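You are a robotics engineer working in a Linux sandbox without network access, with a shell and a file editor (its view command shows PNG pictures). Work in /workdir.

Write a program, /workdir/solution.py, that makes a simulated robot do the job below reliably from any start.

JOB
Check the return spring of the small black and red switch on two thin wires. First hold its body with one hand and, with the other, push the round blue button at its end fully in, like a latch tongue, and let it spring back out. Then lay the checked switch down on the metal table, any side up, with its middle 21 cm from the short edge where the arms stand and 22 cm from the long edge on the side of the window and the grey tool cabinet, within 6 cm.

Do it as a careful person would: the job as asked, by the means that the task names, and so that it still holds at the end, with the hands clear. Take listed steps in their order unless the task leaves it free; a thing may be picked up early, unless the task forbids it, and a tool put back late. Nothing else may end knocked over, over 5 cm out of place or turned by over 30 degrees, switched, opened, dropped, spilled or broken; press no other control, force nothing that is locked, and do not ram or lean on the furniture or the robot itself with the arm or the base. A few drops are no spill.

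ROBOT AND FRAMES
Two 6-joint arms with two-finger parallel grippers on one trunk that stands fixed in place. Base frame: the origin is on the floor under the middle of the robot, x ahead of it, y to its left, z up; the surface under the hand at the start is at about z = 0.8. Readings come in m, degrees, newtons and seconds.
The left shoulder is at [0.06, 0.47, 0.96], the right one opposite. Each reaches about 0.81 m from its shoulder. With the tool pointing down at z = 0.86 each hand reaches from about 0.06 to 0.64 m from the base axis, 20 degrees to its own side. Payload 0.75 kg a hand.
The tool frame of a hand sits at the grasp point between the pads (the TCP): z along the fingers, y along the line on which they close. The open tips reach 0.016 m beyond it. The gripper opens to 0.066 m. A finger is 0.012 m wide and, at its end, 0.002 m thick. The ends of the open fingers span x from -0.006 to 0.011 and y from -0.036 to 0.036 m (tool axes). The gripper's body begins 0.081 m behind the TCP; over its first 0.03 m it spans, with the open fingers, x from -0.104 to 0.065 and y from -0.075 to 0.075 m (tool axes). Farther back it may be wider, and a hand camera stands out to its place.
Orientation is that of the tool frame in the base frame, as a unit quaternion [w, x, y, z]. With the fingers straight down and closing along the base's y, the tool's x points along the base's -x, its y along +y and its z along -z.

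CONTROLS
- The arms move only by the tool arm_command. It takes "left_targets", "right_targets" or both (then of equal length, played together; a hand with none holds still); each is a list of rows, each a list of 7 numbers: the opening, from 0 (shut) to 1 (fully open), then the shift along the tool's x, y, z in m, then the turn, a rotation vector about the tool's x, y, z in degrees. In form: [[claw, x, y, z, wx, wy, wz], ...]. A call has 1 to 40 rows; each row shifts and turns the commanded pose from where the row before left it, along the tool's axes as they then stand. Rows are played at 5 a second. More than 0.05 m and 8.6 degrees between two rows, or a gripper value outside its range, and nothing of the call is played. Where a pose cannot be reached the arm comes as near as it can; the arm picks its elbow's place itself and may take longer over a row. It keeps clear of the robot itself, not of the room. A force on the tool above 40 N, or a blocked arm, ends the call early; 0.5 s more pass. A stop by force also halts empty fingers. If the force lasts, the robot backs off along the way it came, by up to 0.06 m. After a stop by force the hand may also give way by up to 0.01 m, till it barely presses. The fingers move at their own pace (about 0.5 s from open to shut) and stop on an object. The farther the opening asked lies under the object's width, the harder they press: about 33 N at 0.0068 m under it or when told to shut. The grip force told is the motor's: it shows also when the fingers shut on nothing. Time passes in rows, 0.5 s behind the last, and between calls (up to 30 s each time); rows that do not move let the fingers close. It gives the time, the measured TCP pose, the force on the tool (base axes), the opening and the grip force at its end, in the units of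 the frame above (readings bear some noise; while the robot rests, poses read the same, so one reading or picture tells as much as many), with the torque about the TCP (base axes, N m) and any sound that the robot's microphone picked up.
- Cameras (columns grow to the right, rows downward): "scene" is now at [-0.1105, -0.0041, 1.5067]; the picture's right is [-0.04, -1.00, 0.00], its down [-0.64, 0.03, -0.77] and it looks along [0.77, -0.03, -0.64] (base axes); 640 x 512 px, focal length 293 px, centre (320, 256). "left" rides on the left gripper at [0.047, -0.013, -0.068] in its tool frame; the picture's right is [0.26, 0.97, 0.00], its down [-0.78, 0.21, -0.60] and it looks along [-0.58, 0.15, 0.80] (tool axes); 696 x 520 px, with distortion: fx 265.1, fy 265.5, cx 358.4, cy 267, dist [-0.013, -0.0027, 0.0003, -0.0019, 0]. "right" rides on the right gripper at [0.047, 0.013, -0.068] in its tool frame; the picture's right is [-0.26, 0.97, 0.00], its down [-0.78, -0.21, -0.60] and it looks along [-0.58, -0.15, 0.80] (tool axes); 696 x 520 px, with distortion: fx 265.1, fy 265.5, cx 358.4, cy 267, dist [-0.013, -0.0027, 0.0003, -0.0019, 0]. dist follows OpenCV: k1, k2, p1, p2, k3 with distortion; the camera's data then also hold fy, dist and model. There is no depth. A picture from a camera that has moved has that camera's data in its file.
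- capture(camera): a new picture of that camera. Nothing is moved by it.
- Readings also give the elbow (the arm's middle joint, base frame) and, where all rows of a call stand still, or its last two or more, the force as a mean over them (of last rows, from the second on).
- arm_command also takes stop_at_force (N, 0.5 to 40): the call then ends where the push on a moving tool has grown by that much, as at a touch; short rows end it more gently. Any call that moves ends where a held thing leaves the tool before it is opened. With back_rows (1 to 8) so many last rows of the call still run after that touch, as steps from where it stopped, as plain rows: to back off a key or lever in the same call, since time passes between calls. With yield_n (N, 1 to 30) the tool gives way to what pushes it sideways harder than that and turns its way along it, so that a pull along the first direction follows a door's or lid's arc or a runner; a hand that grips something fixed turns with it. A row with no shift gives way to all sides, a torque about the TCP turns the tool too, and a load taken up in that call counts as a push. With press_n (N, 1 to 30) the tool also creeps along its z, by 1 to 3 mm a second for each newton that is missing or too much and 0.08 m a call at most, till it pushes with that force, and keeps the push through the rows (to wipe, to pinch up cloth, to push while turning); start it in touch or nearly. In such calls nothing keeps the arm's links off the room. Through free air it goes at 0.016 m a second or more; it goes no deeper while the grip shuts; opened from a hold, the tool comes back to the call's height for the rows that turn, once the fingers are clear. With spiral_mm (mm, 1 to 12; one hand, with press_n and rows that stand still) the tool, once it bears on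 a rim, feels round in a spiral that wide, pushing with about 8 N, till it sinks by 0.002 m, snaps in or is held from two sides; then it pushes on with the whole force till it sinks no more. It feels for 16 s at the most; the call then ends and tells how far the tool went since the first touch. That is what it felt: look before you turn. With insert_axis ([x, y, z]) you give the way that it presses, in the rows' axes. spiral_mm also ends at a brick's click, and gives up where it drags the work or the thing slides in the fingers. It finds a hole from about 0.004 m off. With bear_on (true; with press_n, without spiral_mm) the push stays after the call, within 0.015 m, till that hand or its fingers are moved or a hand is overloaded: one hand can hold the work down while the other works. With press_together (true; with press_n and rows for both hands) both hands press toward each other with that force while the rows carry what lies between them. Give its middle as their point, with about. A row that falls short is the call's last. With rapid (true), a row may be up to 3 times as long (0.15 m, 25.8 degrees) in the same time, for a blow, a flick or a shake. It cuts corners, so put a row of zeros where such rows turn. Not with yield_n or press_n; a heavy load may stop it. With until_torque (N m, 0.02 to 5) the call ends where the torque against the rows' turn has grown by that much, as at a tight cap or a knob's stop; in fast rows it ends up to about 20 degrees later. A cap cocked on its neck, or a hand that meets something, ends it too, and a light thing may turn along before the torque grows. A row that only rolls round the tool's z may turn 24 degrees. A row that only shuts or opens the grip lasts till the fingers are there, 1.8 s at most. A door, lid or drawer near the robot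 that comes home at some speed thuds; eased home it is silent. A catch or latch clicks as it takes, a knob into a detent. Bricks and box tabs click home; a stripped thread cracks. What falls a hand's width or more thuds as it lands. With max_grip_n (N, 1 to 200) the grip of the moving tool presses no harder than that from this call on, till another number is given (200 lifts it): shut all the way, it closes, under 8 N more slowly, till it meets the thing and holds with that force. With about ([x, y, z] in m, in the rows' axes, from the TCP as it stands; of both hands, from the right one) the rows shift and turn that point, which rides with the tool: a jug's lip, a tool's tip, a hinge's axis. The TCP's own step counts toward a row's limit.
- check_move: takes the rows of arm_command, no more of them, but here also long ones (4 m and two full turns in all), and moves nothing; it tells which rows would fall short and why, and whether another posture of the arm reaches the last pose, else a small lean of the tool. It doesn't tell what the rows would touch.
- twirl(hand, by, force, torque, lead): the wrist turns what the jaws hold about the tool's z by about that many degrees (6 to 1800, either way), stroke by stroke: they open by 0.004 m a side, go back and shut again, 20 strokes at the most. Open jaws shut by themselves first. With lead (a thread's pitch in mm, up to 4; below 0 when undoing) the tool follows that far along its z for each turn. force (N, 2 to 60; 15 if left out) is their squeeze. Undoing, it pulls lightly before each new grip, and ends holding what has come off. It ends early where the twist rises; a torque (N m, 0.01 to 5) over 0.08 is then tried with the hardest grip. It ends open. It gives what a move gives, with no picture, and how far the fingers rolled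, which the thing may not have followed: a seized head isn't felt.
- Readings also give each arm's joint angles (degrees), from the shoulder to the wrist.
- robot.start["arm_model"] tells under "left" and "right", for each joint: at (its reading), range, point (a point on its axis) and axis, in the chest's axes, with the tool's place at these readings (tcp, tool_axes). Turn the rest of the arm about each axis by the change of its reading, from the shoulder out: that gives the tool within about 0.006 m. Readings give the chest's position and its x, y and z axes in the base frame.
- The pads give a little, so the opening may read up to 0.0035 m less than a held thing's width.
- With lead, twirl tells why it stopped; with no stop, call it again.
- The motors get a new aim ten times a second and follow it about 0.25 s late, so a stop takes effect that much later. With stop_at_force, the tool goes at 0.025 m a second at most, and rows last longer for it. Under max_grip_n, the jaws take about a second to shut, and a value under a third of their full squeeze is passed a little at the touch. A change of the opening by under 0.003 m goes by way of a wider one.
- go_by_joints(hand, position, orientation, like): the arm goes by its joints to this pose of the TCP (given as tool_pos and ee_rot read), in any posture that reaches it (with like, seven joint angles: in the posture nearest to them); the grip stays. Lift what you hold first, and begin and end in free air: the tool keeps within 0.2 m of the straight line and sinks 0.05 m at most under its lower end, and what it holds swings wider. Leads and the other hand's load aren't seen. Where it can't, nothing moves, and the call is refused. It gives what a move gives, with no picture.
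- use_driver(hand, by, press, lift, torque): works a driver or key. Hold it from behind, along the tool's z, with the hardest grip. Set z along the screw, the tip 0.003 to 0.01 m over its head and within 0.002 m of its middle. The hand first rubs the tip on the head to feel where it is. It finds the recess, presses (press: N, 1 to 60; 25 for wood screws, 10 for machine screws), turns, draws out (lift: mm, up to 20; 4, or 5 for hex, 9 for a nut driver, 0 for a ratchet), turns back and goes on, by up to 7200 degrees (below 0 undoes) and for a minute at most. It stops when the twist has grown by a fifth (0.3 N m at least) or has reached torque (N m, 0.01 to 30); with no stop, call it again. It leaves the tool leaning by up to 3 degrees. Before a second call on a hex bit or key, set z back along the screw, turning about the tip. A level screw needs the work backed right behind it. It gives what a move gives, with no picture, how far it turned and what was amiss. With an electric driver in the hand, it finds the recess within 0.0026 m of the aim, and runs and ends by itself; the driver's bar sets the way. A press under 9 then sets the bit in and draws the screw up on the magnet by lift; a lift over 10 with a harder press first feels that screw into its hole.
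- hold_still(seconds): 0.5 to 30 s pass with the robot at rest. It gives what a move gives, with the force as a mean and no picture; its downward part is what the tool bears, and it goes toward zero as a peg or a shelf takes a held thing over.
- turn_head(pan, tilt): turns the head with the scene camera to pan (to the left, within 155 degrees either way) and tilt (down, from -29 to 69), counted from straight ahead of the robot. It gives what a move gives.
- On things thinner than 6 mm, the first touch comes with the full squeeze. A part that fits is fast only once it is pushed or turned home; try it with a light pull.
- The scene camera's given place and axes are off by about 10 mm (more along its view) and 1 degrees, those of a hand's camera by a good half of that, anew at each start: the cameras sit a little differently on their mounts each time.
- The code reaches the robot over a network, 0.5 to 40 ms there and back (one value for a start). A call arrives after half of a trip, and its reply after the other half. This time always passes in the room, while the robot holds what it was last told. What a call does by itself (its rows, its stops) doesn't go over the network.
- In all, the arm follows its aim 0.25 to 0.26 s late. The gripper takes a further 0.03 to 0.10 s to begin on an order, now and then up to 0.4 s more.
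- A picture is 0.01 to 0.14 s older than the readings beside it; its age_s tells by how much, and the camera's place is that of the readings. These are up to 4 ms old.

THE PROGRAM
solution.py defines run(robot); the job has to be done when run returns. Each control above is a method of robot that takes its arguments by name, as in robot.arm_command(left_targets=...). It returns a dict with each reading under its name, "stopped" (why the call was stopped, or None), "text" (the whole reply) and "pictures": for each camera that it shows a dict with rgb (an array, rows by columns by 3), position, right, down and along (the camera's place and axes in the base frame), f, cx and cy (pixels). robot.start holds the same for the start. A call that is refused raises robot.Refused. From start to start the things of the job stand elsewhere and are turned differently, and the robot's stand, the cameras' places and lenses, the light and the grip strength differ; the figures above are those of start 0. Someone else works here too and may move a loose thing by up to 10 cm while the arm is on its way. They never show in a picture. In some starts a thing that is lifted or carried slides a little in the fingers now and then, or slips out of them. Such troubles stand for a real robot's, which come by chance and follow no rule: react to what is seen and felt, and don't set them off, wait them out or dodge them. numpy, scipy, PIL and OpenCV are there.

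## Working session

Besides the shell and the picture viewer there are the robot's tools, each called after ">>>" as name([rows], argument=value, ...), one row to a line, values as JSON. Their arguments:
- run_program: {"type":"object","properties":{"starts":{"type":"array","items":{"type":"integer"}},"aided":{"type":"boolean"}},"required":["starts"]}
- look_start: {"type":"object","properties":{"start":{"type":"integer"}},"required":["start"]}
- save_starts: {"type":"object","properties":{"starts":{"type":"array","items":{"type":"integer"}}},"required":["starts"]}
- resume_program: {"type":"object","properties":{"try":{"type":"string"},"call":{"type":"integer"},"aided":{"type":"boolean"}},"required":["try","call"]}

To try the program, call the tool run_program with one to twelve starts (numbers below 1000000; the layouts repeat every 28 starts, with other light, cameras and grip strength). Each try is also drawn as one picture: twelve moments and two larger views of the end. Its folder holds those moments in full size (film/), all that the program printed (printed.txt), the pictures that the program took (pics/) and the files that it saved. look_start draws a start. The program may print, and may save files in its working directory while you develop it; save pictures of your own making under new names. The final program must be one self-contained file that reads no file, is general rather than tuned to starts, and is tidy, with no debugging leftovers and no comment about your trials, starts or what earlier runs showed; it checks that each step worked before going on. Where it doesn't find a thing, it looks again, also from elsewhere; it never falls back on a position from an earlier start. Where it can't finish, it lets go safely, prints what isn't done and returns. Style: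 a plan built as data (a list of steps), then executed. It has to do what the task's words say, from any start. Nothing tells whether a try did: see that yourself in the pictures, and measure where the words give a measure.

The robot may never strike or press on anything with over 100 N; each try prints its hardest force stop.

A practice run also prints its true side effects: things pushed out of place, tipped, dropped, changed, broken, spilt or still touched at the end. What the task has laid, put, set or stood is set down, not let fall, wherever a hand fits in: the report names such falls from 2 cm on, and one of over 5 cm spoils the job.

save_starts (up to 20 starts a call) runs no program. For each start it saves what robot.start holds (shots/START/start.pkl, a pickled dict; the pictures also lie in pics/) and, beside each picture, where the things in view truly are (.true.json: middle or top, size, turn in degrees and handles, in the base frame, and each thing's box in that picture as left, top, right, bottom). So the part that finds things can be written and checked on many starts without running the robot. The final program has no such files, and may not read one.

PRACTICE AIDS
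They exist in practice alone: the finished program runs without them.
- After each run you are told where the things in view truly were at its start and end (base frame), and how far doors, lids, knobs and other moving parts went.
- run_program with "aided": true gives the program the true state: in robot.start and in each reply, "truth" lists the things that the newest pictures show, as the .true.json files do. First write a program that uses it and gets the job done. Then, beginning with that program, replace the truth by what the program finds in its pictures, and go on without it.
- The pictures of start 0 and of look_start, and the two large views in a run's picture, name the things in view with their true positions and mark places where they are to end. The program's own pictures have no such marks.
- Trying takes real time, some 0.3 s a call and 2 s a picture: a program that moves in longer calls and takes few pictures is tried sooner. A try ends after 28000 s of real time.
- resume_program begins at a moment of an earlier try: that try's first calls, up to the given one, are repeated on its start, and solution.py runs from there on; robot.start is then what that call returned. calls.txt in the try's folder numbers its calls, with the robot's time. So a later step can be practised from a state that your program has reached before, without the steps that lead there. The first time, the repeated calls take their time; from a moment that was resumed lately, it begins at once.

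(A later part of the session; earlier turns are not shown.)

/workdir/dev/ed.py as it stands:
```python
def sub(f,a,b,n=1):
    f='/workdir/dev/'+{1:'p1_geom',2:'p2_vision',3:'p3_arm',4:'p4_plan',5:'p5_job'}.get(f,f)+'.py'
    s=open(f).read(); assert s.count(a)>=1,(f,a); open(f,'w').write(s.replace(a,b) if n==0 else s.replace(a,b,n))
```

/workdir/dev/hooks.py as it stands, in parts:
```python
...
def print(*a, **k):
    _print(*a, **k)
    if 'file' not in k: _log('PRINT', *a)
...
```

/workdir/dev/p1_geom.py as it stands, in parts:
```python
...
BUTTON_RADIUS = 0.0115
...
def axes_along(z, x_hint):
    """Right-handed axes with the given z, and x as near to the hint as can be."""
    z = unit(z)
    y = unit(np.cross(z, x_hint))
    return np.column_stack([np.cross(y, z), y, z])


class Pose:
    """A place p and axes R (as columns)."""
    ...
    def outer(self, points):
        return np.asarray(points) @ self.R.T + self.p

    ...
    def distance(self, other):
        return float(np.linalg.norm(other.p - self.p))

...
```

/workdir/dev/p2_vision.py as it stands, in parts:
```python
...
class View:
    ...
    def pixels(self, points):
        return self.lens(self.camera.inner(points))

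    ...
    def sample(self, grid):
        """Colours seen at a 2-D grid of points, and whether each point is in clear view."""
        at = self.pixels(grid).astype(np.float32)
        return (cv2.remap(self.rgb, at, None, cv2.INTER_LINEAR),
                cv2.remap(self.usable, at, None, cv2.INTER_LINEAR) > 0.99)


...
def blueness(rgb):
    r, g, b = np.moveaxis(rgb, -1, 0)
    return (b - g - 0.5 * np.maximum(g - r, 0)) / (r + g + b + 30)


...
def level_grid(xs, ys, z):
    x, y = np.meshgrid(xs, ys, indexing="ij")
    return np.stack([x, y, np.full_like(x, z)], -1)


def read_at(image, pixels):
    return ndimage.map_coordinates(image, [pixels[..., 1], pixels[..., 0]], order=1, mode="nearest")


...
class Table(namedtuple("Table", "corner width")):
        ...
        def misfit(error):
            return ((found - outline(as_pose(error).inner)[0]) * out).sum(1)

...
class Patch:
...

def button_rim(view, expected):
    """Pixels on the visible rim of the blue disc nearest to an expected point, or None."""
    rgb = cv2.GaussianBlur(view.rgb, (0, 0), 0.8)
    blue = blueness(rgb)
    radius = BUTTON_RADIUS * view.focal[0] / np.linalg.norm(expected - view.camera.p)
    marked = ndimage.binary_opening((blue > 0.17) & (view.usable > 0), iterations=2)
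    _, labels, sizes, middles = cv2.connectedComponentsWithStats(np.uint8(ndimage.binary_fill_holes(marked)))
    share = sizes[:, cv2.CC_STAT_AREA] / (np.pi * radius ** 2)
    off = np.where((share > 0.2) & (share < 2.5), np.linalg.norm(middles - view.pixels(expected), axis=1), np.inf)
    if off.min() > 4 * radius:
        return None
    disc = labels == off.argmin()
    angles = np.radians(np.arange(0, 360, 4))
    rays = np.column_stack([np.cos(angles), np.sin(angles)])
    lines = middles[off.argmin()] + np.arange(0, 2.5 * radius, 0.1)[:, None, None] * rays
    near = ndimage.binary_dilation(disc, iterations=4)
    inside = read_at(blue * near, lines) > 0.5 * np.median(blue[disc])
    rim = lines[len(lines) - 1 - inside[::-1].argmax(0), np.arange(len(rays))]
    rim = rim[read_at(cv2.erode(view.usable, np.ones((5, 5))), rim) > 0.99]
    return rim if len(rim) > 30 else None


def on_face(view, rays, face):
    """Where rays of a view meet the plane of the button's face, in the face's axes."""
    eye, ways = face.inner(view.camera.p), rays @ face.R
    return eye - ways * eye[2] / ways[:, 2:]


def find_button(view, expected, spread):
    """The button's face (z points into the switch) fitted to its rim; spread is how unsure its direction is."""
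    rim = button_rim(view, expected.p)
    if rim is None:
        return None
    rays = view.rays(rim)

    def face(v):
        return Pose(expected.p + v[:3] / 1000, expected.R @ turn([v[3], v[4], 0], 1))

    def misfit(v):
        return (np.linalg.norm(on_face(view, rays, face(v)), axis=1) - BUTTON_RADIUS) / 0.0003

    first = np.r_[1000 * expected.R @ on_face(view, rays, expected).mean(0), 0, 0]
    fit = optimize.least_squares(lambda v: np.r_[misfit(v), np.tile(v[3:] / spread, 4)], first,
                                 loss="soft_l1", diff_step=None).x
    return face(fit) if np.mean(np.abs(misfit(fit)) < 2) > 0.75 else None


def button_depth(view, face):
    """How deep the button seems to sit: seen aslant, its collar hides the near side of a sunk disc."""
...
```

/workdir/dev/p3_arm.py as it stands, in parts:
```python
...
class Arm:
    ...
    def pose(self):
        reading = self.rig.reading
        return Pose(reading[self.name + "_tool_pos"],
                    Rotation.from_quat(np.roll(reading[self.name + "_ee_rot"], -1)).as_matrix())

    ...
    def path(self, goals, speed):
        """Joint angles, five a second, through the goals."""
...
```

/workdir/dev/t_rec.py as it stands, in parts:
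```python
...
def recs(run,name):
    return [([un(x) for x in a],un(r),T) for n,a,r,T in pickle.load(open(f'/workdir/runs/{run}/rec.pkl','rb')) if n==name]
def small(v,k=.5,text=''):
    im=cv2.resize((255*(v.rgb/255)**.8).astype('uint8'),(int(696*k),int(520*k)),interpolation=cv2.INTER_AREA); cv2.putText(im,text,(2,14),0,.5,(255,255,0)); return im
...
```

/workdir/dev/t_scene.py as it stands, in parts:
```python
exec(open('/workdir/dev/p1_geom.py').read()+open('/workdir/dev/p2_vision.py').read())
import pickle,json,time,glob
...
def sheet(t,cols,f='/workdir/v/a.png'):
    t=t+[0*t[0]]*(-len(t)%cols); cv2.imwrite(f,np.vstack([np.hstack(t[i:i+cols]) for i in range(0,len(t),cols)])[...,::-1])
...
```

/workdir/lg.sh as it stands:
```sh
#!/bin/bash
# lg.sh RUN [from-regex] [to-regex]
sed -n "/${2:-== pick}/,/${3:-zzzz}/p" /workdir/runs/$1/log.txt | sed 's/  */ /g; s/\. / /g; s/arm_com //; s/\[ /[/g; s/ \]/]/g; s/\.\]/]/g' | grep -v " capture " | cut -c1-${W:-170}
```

View /workdir/runs/007_start3/film.png

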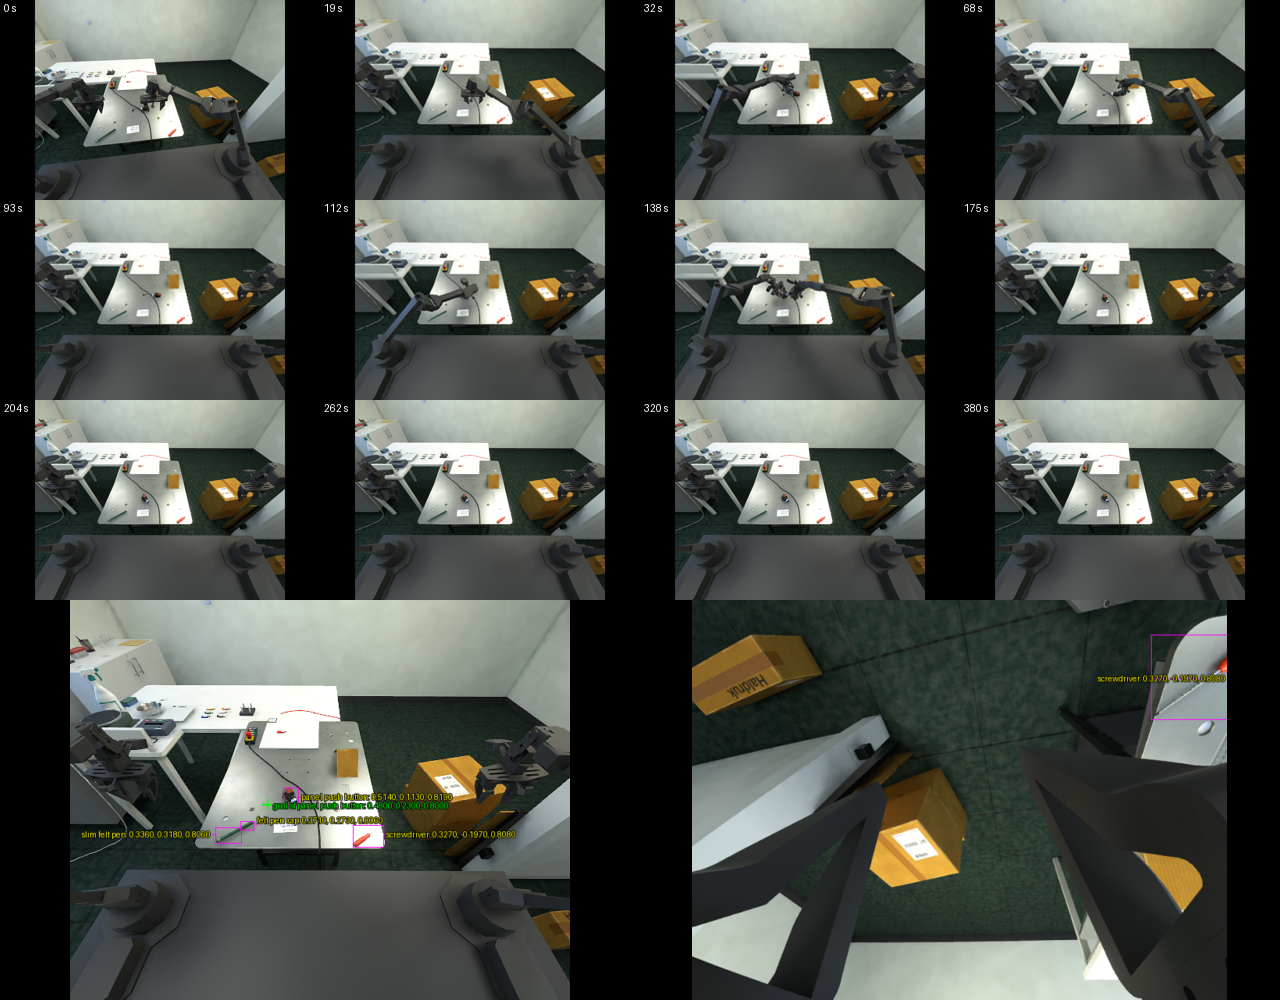

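```bash
cd /workdir && python3 - <<'E'
import sys; sys.path.insert(0,'/workdir/dev')
from t_rec import *
R={r[0][0].n:r for r in recs('007_start3','find_switch') if r[0][0].rgb.shape[1]==696}; print(list(R))
K=list(R)
sheet([small(R[n][0][0],.8,str(n)) for n in (K[0],K[3],K[9],K[12])],2)
E
./lg.sh 007_start3 "^129 " "^133 " | cut -c1-110;  ./lg.sh 007_start3 "^ 72 " "^ 77 " | cut -c1-110; ./lg.sh 007_start3 "^ 87 " "^ 92 " | cut -c1-110
```

```text
[24, 26, 28, 43, 45, 47, 65, 67, 69, 82, 84, 86, 122, 124, 126, 143, 145, 147, 163, 165, 167, 183, 185, 187, 203, 205, 207, 223, 225, 227, 244, 246, 248]
129 186.8 left n3 [496.8 107.2 825.5] F[0 -1 4] o35.0 T[502, 111, 820] -137 8 B-0.0
== set_down
== carry
130 189.1 left n12 [498.7 165.1 866.3] F[-11 7 -3] o34.7 STOP stopped in row 10 (left hand): the force on the 
131 190.4 left n9 [498 171.4 862.4] F[-9 6 -4] o34.7 STOP stopped in row 5 (left hand): the force on the tool 
132 192.0 left n14 [496.7 173.7 859.4] F[-4 1 -2] o34.7 STOP stopped in row 6 (left hand): the force on the to
PRINT Could not lay the switch at its place: the left arm was stopped: stopped in row 6 (left hand): the force
== let_go
133 192.9 right n2 [302.9 -498.5 1045.6] F[-2 0 -1] o66.1 T[503, 174, 852] -175 11 B-0.0
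 72 106.0 left n3 [549.1 16.5 826.6] F[-0 1 4] o36.7 T[551, 15, 819] 104 3 B-0.0
== set_down
== carry
 73 112.2 left n29 [507 107.1 856.7] F[-2 2 0] o36.7 STOP stopped in row 29 (left hand): the force on the tool
 74 113.5 left n4 [499.5 106.6 857.8] F[25 -23 -6] o36.7 T[503, 111, 851] -141 2 B-0.0
 err [8.6 6.7 -3.8] 0.8 lead [-1.3 -3.8 0.3 0 0.4 -0.5]
 75 115.2 left n6 [496.3 102.6 825.9] F[6 -3 9] o36.7 T[500, 107, 819] -140 5 B-0.0
 err [5.4 2.7 3.3] 0.6 lead [-0.8 -0.4 0.4 -0.5 -0.2 -0.6]
 76 116.7 left n2 [496.1 102.7 825.8] F[1 -2 1] o65.5 T[500, 108, 819] -141 7 B-0.0
 77 119.0 left n9 [480.8 87.7 956.4] F[-16 26 -5] o65.5 T[500, 108, 819] -141 7 B-0.0
 87 131.5 left n2 [501.7 109.9 827.1] F[2 -1 5] o65.5 T[500, 108, 819] -141 7 B-0.0
 err [1.2 0.4 0.1] 0.4 lead [-0 -0.6 0.2 -0.4 -0.4 0]
 88 132.8 left n3 [501.3 110.5 824.4] F[-10 9 2] o36.0 T[500, 109, 819] -140 7 B-0.0
 89 133.9 right n1 [300.7 -498.2 1044.5] F[-3 1 -3] o0.0 T[500, 109, 819] -139 7 B-0.0
== carry
 90 136.6 left n11 [520.7 116.7 849] F[15 1 2] o35.3 T[521, 111, 848] -106 33 B-0.0
 err [14.5 16 -4.7] 2.0 lead [-1.5 -0.8 0.6 -1.5 0.3 -0.6]
 91 138.5 go_by_j right n0 [445.3 56.1 948.7] F[-14 -15 0] o0.0 T[521, 112, 847] -106 32 B-0.0
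 92 139.6 right n3 [455.2 77.6 938.4] F[-15 -18 1] o0.0 T[521, 111, 847] -105 32 B-0.0
```

View /workdir/v/a.png

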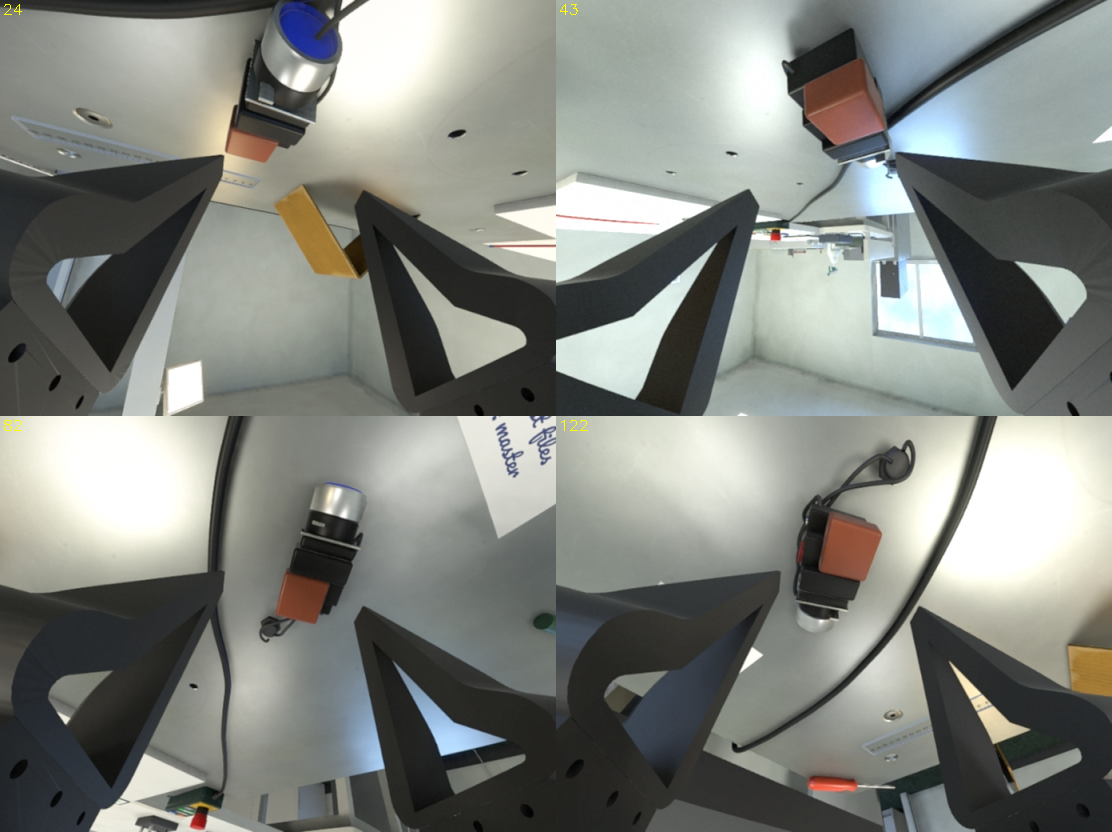

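```bash
cd /workdir && cat >> dev/t_rec.py <<'E'
def close(view,p,text,size=400,half=0.08):
    c=Pose(view.camera.p,axes_along(p-view.camera.p,view.camera.R[:,0])); a=np.linspace(-half,half,size)
    rgb,_=view.sample(c.outer(level_grid(a,a,np.linalg.norm(p-view.camera.p)).swapaxes(0,1))); im=(255*(rgb/255)**.55).astype('uint8'); cv2.putText(im,text,(2,14),0,.5,(255,255,0)); return im
E
python3 - <<'E'
import sys; sys.path.insert(0,'/workdir/dev')
from t_rec import *
t=[]
R={r[0][0].n:r for r in recs('007_start3','find_switch')}
for n in (65,84,124): t.append(close(R[n][0][0],R[n][1].pose.p,f'3:{n}',400,.07))
R=[r for r in recs('007_start15','find_switch') if r[0][0].rgb.shape[1]==696]
for r in (R[0],R[2],R[4]): t.append(close(r[0][0],r[1].pose.p,f'15:{r[0][0].n}',400,.08))
sheet(t,3)
E
```

```text
(no output)
```

View /workdir/v/a.png

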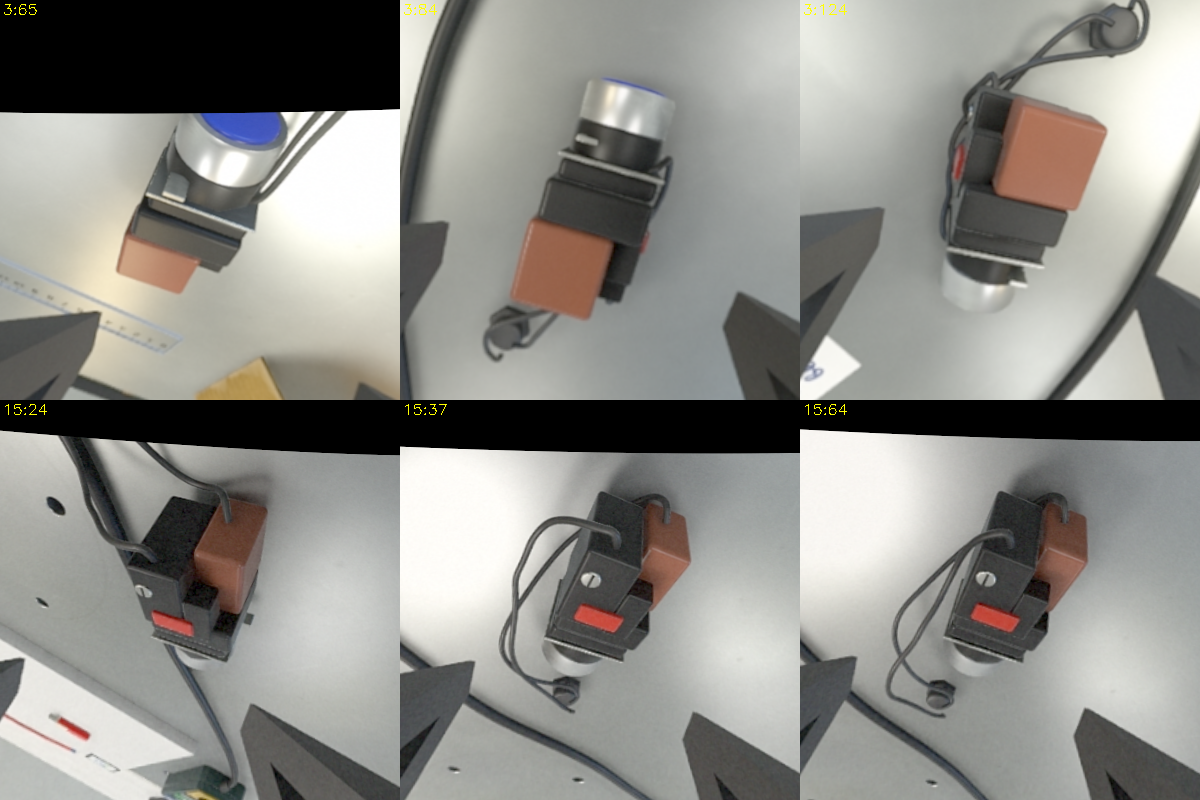

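```bash
cd /workdir && ./lg.sh 007_start15 "^ 41 " "^ 50 " | cut -c1-140; ./lg.sh 007_start15 "^ 70 " "^ 88 " | grep -v " err " | cut -c1-150; python3 - <<'E'
import sys; sys.path.insert(0,'/workdir/dev')
from t_rec import *
t=[]
for run,idx in (('007_start15',(0,1,4)),('007_start17',(0,3,4))):
    R=recs(run,'find_button')
    for i in idx:
        a,r,T=R[i]; v=a[0]; rim=button_rim(v,a[1].p)
        if rim is not None:
            for x,y in rim[::2]: v.rgb[int(round(y)),int(round(x))]=(0,255,0)
        t.append(close(v,a[1].p,f'{run[9:]}:{v.n} {r is not None}',360,.05))
sheet(t,3)
E
```

```text
 41 57.1 left n2 [478 -2.6 824.3] F[0 -1 -8] o65.6 T[481, -1, 817] -17 89
 err [-1 1.2 -3.2] 0.6 lead [0.2 -2.7 -1.1 0.3 0.4 0.1]
 42 58.1 left n2 [479.2 -1.9 825.1] F[3 -5 -7] o65.6 T[481, -1, 817] -17 90
 err [0.2 1.9 -2.4] 0.3 lead [0.2 -2.7 -1.4 -0 0.5 0.1]
 43 59.0 left n2 [480.2 -4.3 830.3] F[-5 6 -8] o65.6 T[481, -1, 817] -17 90
 err [1.2 -0.5 2.8] 0.2 lead [0.1 -2.6 -0.9 0 0.1 0.5]
 44 60.3 left n3 [480.4 -4.9 831.2] F[-4 4 0] o33.2 T[480, -2, 818] -19 90
 45 61.5 right n1 [300.1 -498.2 1044.8] F[3 0 -2] o0.0 T[481, -2, 819] -19 90
== carry
 46 67.5 left n25 [522.6 -26.4 848.2] F[14 3 -12] o32.8 heard: click T[517, -19, 825] -85 95
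 err [22.6 23.8 -15.6] 3.3 lead [-2.3 -3.5 -1 -0.9 0.8 0.3]
 47 69.6 go_by_j right n0 [473.4 -124.8 951.9] F[-16 -8 1] o0.0 T[518, -19, 825] -85 95
 48 70.7 right n3 [480.3 -103.3 914.1] F[-12 -7 3] o0.0 T[518, -19, 826] -85 95
 err [3.9 0.6 4.6] 0.8 lead [0.1 -0.2 -0.6 0.7 -0.1 -0.7]
 # find_button [528.5 -46.8 831.8] moved [10.4 -4.9 30.3] turned [5 -23.1 0] true [0.7 7.2 -8.4] [0.6 7.2] (0.0s)
 # button_depth 0.6 (0.0s)
 50 72.3 right n5 [479.6 -130.6 960] F[-4 -0 -9] o0.0 T[518, -19, 826] -85 95 B0.0032
 70 104.1 right n1 [303.5 -497.3 1045] F[3 1 4] o0.0 T[472, -5, 818] -8 93 B-0.0
== carry
 71 109.9 left n26 [515 -39.2 846.1] F[30 -17 -11] o33.2 T[510, -42, 832] -87 94 B-0.0
 72 111.9 go_by_j right n0 [464.2 -133.9 952.5] F[-15 -7 1] o0.0 T[511, -42, 832] -87 94 B-0.0
 73 113.1 right n3 [468.2 -114.1 914.9] F[-12 -8 4] o0.0 T[511, -42, 832] -87 94 B-0.0
 # find_button [517.4 -73.4 852.6] moved [3.2 -1.2 8] turned [-0.7 -7.5 -0] true [4.2 5.6 -2.9] [0.2 0.2] (0.0s)
 # button_depth -0.1 (0.0s)
 75 114.3 right n3 [469.6 -114.9 900.2] F[1 1 4] o0.0 T[511, -42, 833] -87 94 B-0.0
 # find_button [519.4 -72.6 854.2] moved [-1.7 -2 -0] turned [1.5 0.6 0] true [6 7.6 -3.1] [-0.4 1.7] (0.0s)
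 # button_depth 0.3 (0.0s)
== aim
 77 116.3 right n7 [518.7 -110.9 873.1] F[-19 -6 4] o0.0 T[511, -41, 833] -87 94 B-0.0
 78 117.2 right n2 [520.8 -109.5 873.9] F[-18 -8 4] o0.0 T[511, -41, 833] -87 94 B-0.0
 # find_button [516.6 -74.1 855.2] moved [-0.3 2.8 -1.7] turned [-0.4 -0.3 -0] true [4.9 4.7 -0.8] [-0.2 1.3] (0.0s)
 # button_depth 1.5 (0.0s)
 80 118.5 right n3 [517.2 -95.8 870.1] F[-18 -7 5] o0.0 T[511, -41, 834] -87 94 B-0.0
 # find_button [517 -73.8 855.1] moved [-0 -0.4 0.4] turned [-0.3 -0.1 0] true [5 4.1 -1.2] [-0.1 1] (0.0s)
 # button_depth 11.6 (0.0s)
== push_home
 82 119.9 right n4 [520.2 -89.1 866.6] F[-21 -12 6] o0.0 | [516.1 -37.7 847.6] F[18 -6 -11] o33.2 T[512, -40, 834] -87 94 B0.0022
 83 121.1 right n3 [521.3 -86.4 865.8] F[-22 -17 8] o0.0 | [517.6 -36.3 847.6] F[18 -5 -10] o33.2 heard: click T[513, -39, 834] -86 94 B0.004
 84 122.2 right n3 [523.3 -84.5 865.6] F[-21 -17 10] o0.0 | [519.5 -34.4 847.5] F[18 -3 -10] o33.2 T[515, -37, 834] -86 94 B0.004
 85 123.3 right n3 [526.2 -81.1 864.7] F[-18 -19 10] o0.0 | [522.3 -31.1 846.8] F[21 -3 -10] o33.2 T[518, -34, 833] -86 94 B0.004
 86 125.9 right n10 [466.9 -114.1 903.1] F[18 6 -7] o0.0 | [515.9 -37.5 848.4] F[17 -5 -8] o33.2 heard: click T[512, -40, 834] -87 93 B-0.0
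 # find_button [520.3 -71.9 856.3] moved [-1.8 -3.4 1.1] turned [0 0 0] true [5.5 7.4 -1.8] [0.1 1.1] (0.0s)
 # button_depth 0.1 (0.0s)
 88 127.5 right n5 [471.1 -144.9 962.5] F[-3 0 -9] o0.0 | [516 -37.4 848.7] F[16 -5 -9] o33.2 T[512, -40, 835] -87 93 B-0.0
```

View /workdir/v/a.png

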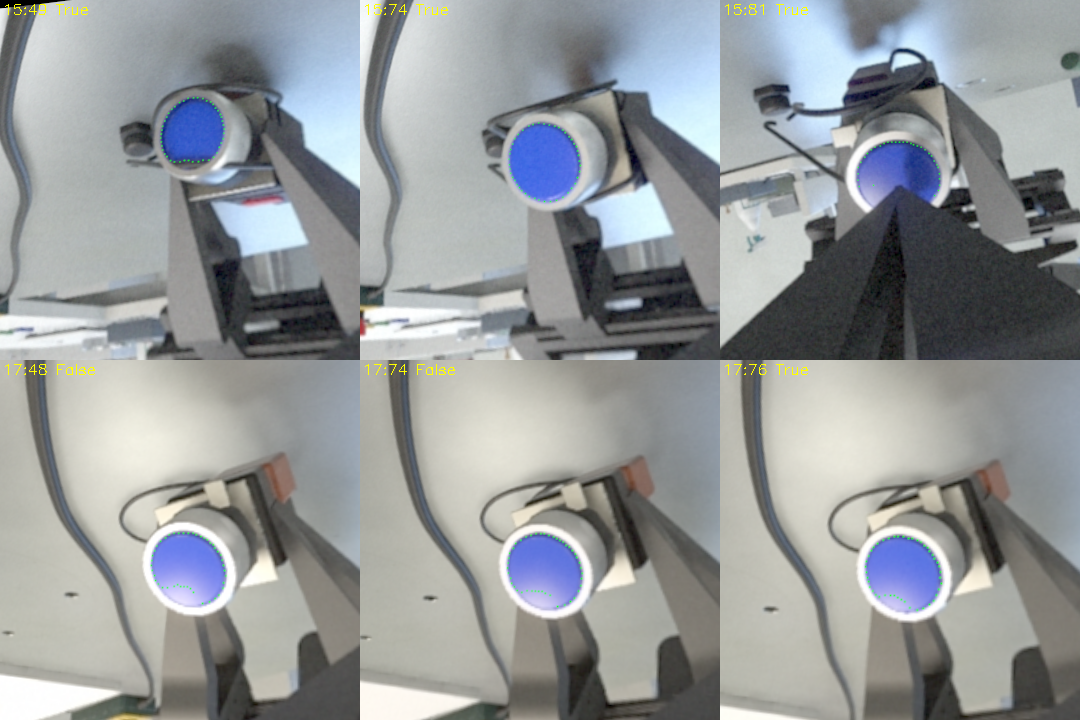

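```bash
cd /workdir && grep -h -A2 "== carry" runs/007_start{0,6,17}/log.txt runs/006_start2/log.txt | grep " err " | sed 's/  */ /g'; python3 - <<'E'
import sys; sys.path.insert(0,'/workdir/dev')
from ed import sub
s=open('/workdir/dev/p2_vision.py').read()
a=s.index("def button_rim"); b=s.index("def on_face")
s=s[:a]+'''def button_rim(view, expected):
    """Pixels on the visible rim of the blue disc nearest to an expected point, or None."""
    blue = blueness(cv2.GaussianBlur(view.rgb, (0, 0), 0.8))
    radius = BUTTON_RADIUS * view.focal[0] / np.linalg.norm(expected - view.camera.p)
    marked = ndimage.binary_opening((blue > 0.12) & (view.usable > 0), iterations=2)
    _, labels, sizes, middles = cv2.connectedComponentsWithStats(np.uint8(ndimage.binary_fill_holes(marked)))
    share = sizes[:, cv2.CC_STAT_AREA] / (np.pi * radius ** 2)
    off = np.where((share > 0.2) & (share < 2.5), np.linalg.norm(middles - view.pixels(expected), axis=1), np.inf)
    if off.min() > 4 * radius:
        return None
    angles = np.radians(np.arange(0, 360, 4))
    rays = np.column_stack([np.cos(angles), np.sin(angles)])
    lines = middles[off.argmin()] + np.arange(0, 2.5 * radius, 0.1)[:, None, None] * rays
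    # Glare fades the blue gently, while at the rim it ends sharply.
    fall = -ndimage.gaussian_filter1d(read_at(blue * view.usable, lines), 8, axis=0, order=1)
    beyond = read_at(ndimage.distance_transform_edt(labels != off.argmin()), lines)
    rim = lines[(fall * (beyond < 0.5 * radius)).argmax(0), np.arange(len(rays))]
    rim = rim[read_at(cv2.erode(view.usable, np.ones((5, 5))), rim) > 0.99]
    return rim if len(rim) > 30 else None


'''+s[b:]
s=s.replace("np.mean(np.abs(misfit(fit)) < 2) > 0.75","np.mean(np.abs(misfit(fit)) < 2) > 0.65")
open('/workdir/dev/p2_vision.py','w').write(s)
E
cat > dev/t_btn.py <<'E'
import sys; sys.path.insert(0,'/workdir/dev')
from t_rec import *
for pat in sys.argv[1:]:
  for run in sorted(x.split('/')[-2] for x in glob.glob(f'/workdir/runs/{pat}/rec.pkl')):
    print(run,end=': ')
    for a,r,T in recs(run,'find_button'):
        f=find_button(*a)
        if f is None: print(f'{a[0].n}:NONE',end='  '); continue
        rim=on_face(a[0],a[0].rays(button_rim(a[0],f.p)),f); e=np.abs(np.linalg.norm(rim,axis=1)-BUTTON_RADIUS)
        print(f"{a[0].n}:n{len(rim)} in{np.mean(e<.0006):.2f}"+(f" d{1000*button_depth(a[0],f):.1f}" if len(rim)==90 else '')+(f" m{1000*f.distance(r):.1f}" if r else ''),end='  ')
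    print()
E
python3 dev/t_btn.py '007*' 006_start2 '005*'
```

```text
 err [-0.6 -0.6 -1.3] 0.5 lead [ 0.2 -3.2 0.3 -0.5 -0.4 0.2]
 err [0.1 0.2 0.5] 0.2 lead [-0.2 -3. -0. 0.1 0.4 0.1]
 err [ 0.4 -1.3 -1.1] 0.3 lead [ 0.1 -2.5 -0.4 0.5 -0. -0.2]
 err [-0.6 -0.3 -1.9] 0.4 lead [ 0.1 -0.7 -0.6 0.1 0.1 -0. ]
 err [-1.1 1.6 -6.3] 1.0 lead [ 0.1 -2.7 -0.1 -0.4 0.5 0.3]
 err [ 0.8 2.3 -2.3] 0.2 lead [-0.1 -3.2 0.2 -0.5 -0.4 -0.1]
 err [ 0.1 -1. -0.4] 0.4 lead [-0.1 -3.3 0.4 0.2 -0.4 -0.2]
 err [ 0.3 1.5 -0.7] 0.6 lead [ 0.1 -3. -0.3 -0.5 0.1 0.1]
 err [ 0.7 -1.2 1.8] 0.3 lead [-0.1 -3.2 0.3 0.4 -0.4 -0. ]
 err [ -0.8 0.5 -10.2] 1.2 lead [-0.1 -3.1 0.1 -0.7 -0.1 0.7]
 err [-1.1 1.8 -2.2] 1.0 lead [-0.1 -0.9 -0.1 -0. -0.2 0.5]
007_start0: 48:n90 in1.00 d-0.3 m0.7  50:n90 in1.00 d-0.1 m1.2  52:n63 in1.00 m0.7  54:n59 in1.00 m0.4  61:n90 in1.00 d0.4 m1.0  
007_start15: 49:n90 in0.87 d0.6 m0.7  74:n90 in1.00 d0.2 m1.3  76:n90 in1.00 d0.2 m2.2  79:n72 in1.00 m0.6  81:n65 in1.00 m1.2  87:n90 in1.00 d0.6 m0.7  
007_start17: 48:n90 in1.00 d0.0  50:n90 in1.00 d-0.3  52:n90 in1.00 d0.1  74:n90 in1.00 d0.1  76:n90 in1.00 d-0.3 m1.6  78:n90 in1.00 d-0.1 m1.4  82:n68 in1.00 m1.4  87:n59 in1.00 m0.3  94:n90 in1.00 d-0.2 m2.6  
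007_start3: 93:n90 in1.00 d0.2 m1.5  95:n90 in1.00 d0.2 m0.9  97:n57 in1.00 m0.4  99:n61 in1.00 m0.3  105:n90 in1.00 d0.6 m0.3  
007_start6: 33:n90 in1.00 d0.2 m0.7  35:n90 in1.00 d0.2 m0.4  40:n71 in0.99 m0.3  42:n60 in1.00 m0.4  49:n90 in1.00 d0.1 m0.5  
006_start2: 33:n90 in1.00 d-0.0 m1.4  35:n64 in1.00 m1.1  38:n62 in1.00 m0.8  41:n58 in1.00 m0.6  48:n67 in1.00 m1.1  
005_start11: 34:n77 in1.00 m1.4  39:n80 in1.00 m1.4  43:n60 in1.00 m1.5  45:n57 in1.00 m0.3  60:n84 in1.00 m1.2  
```

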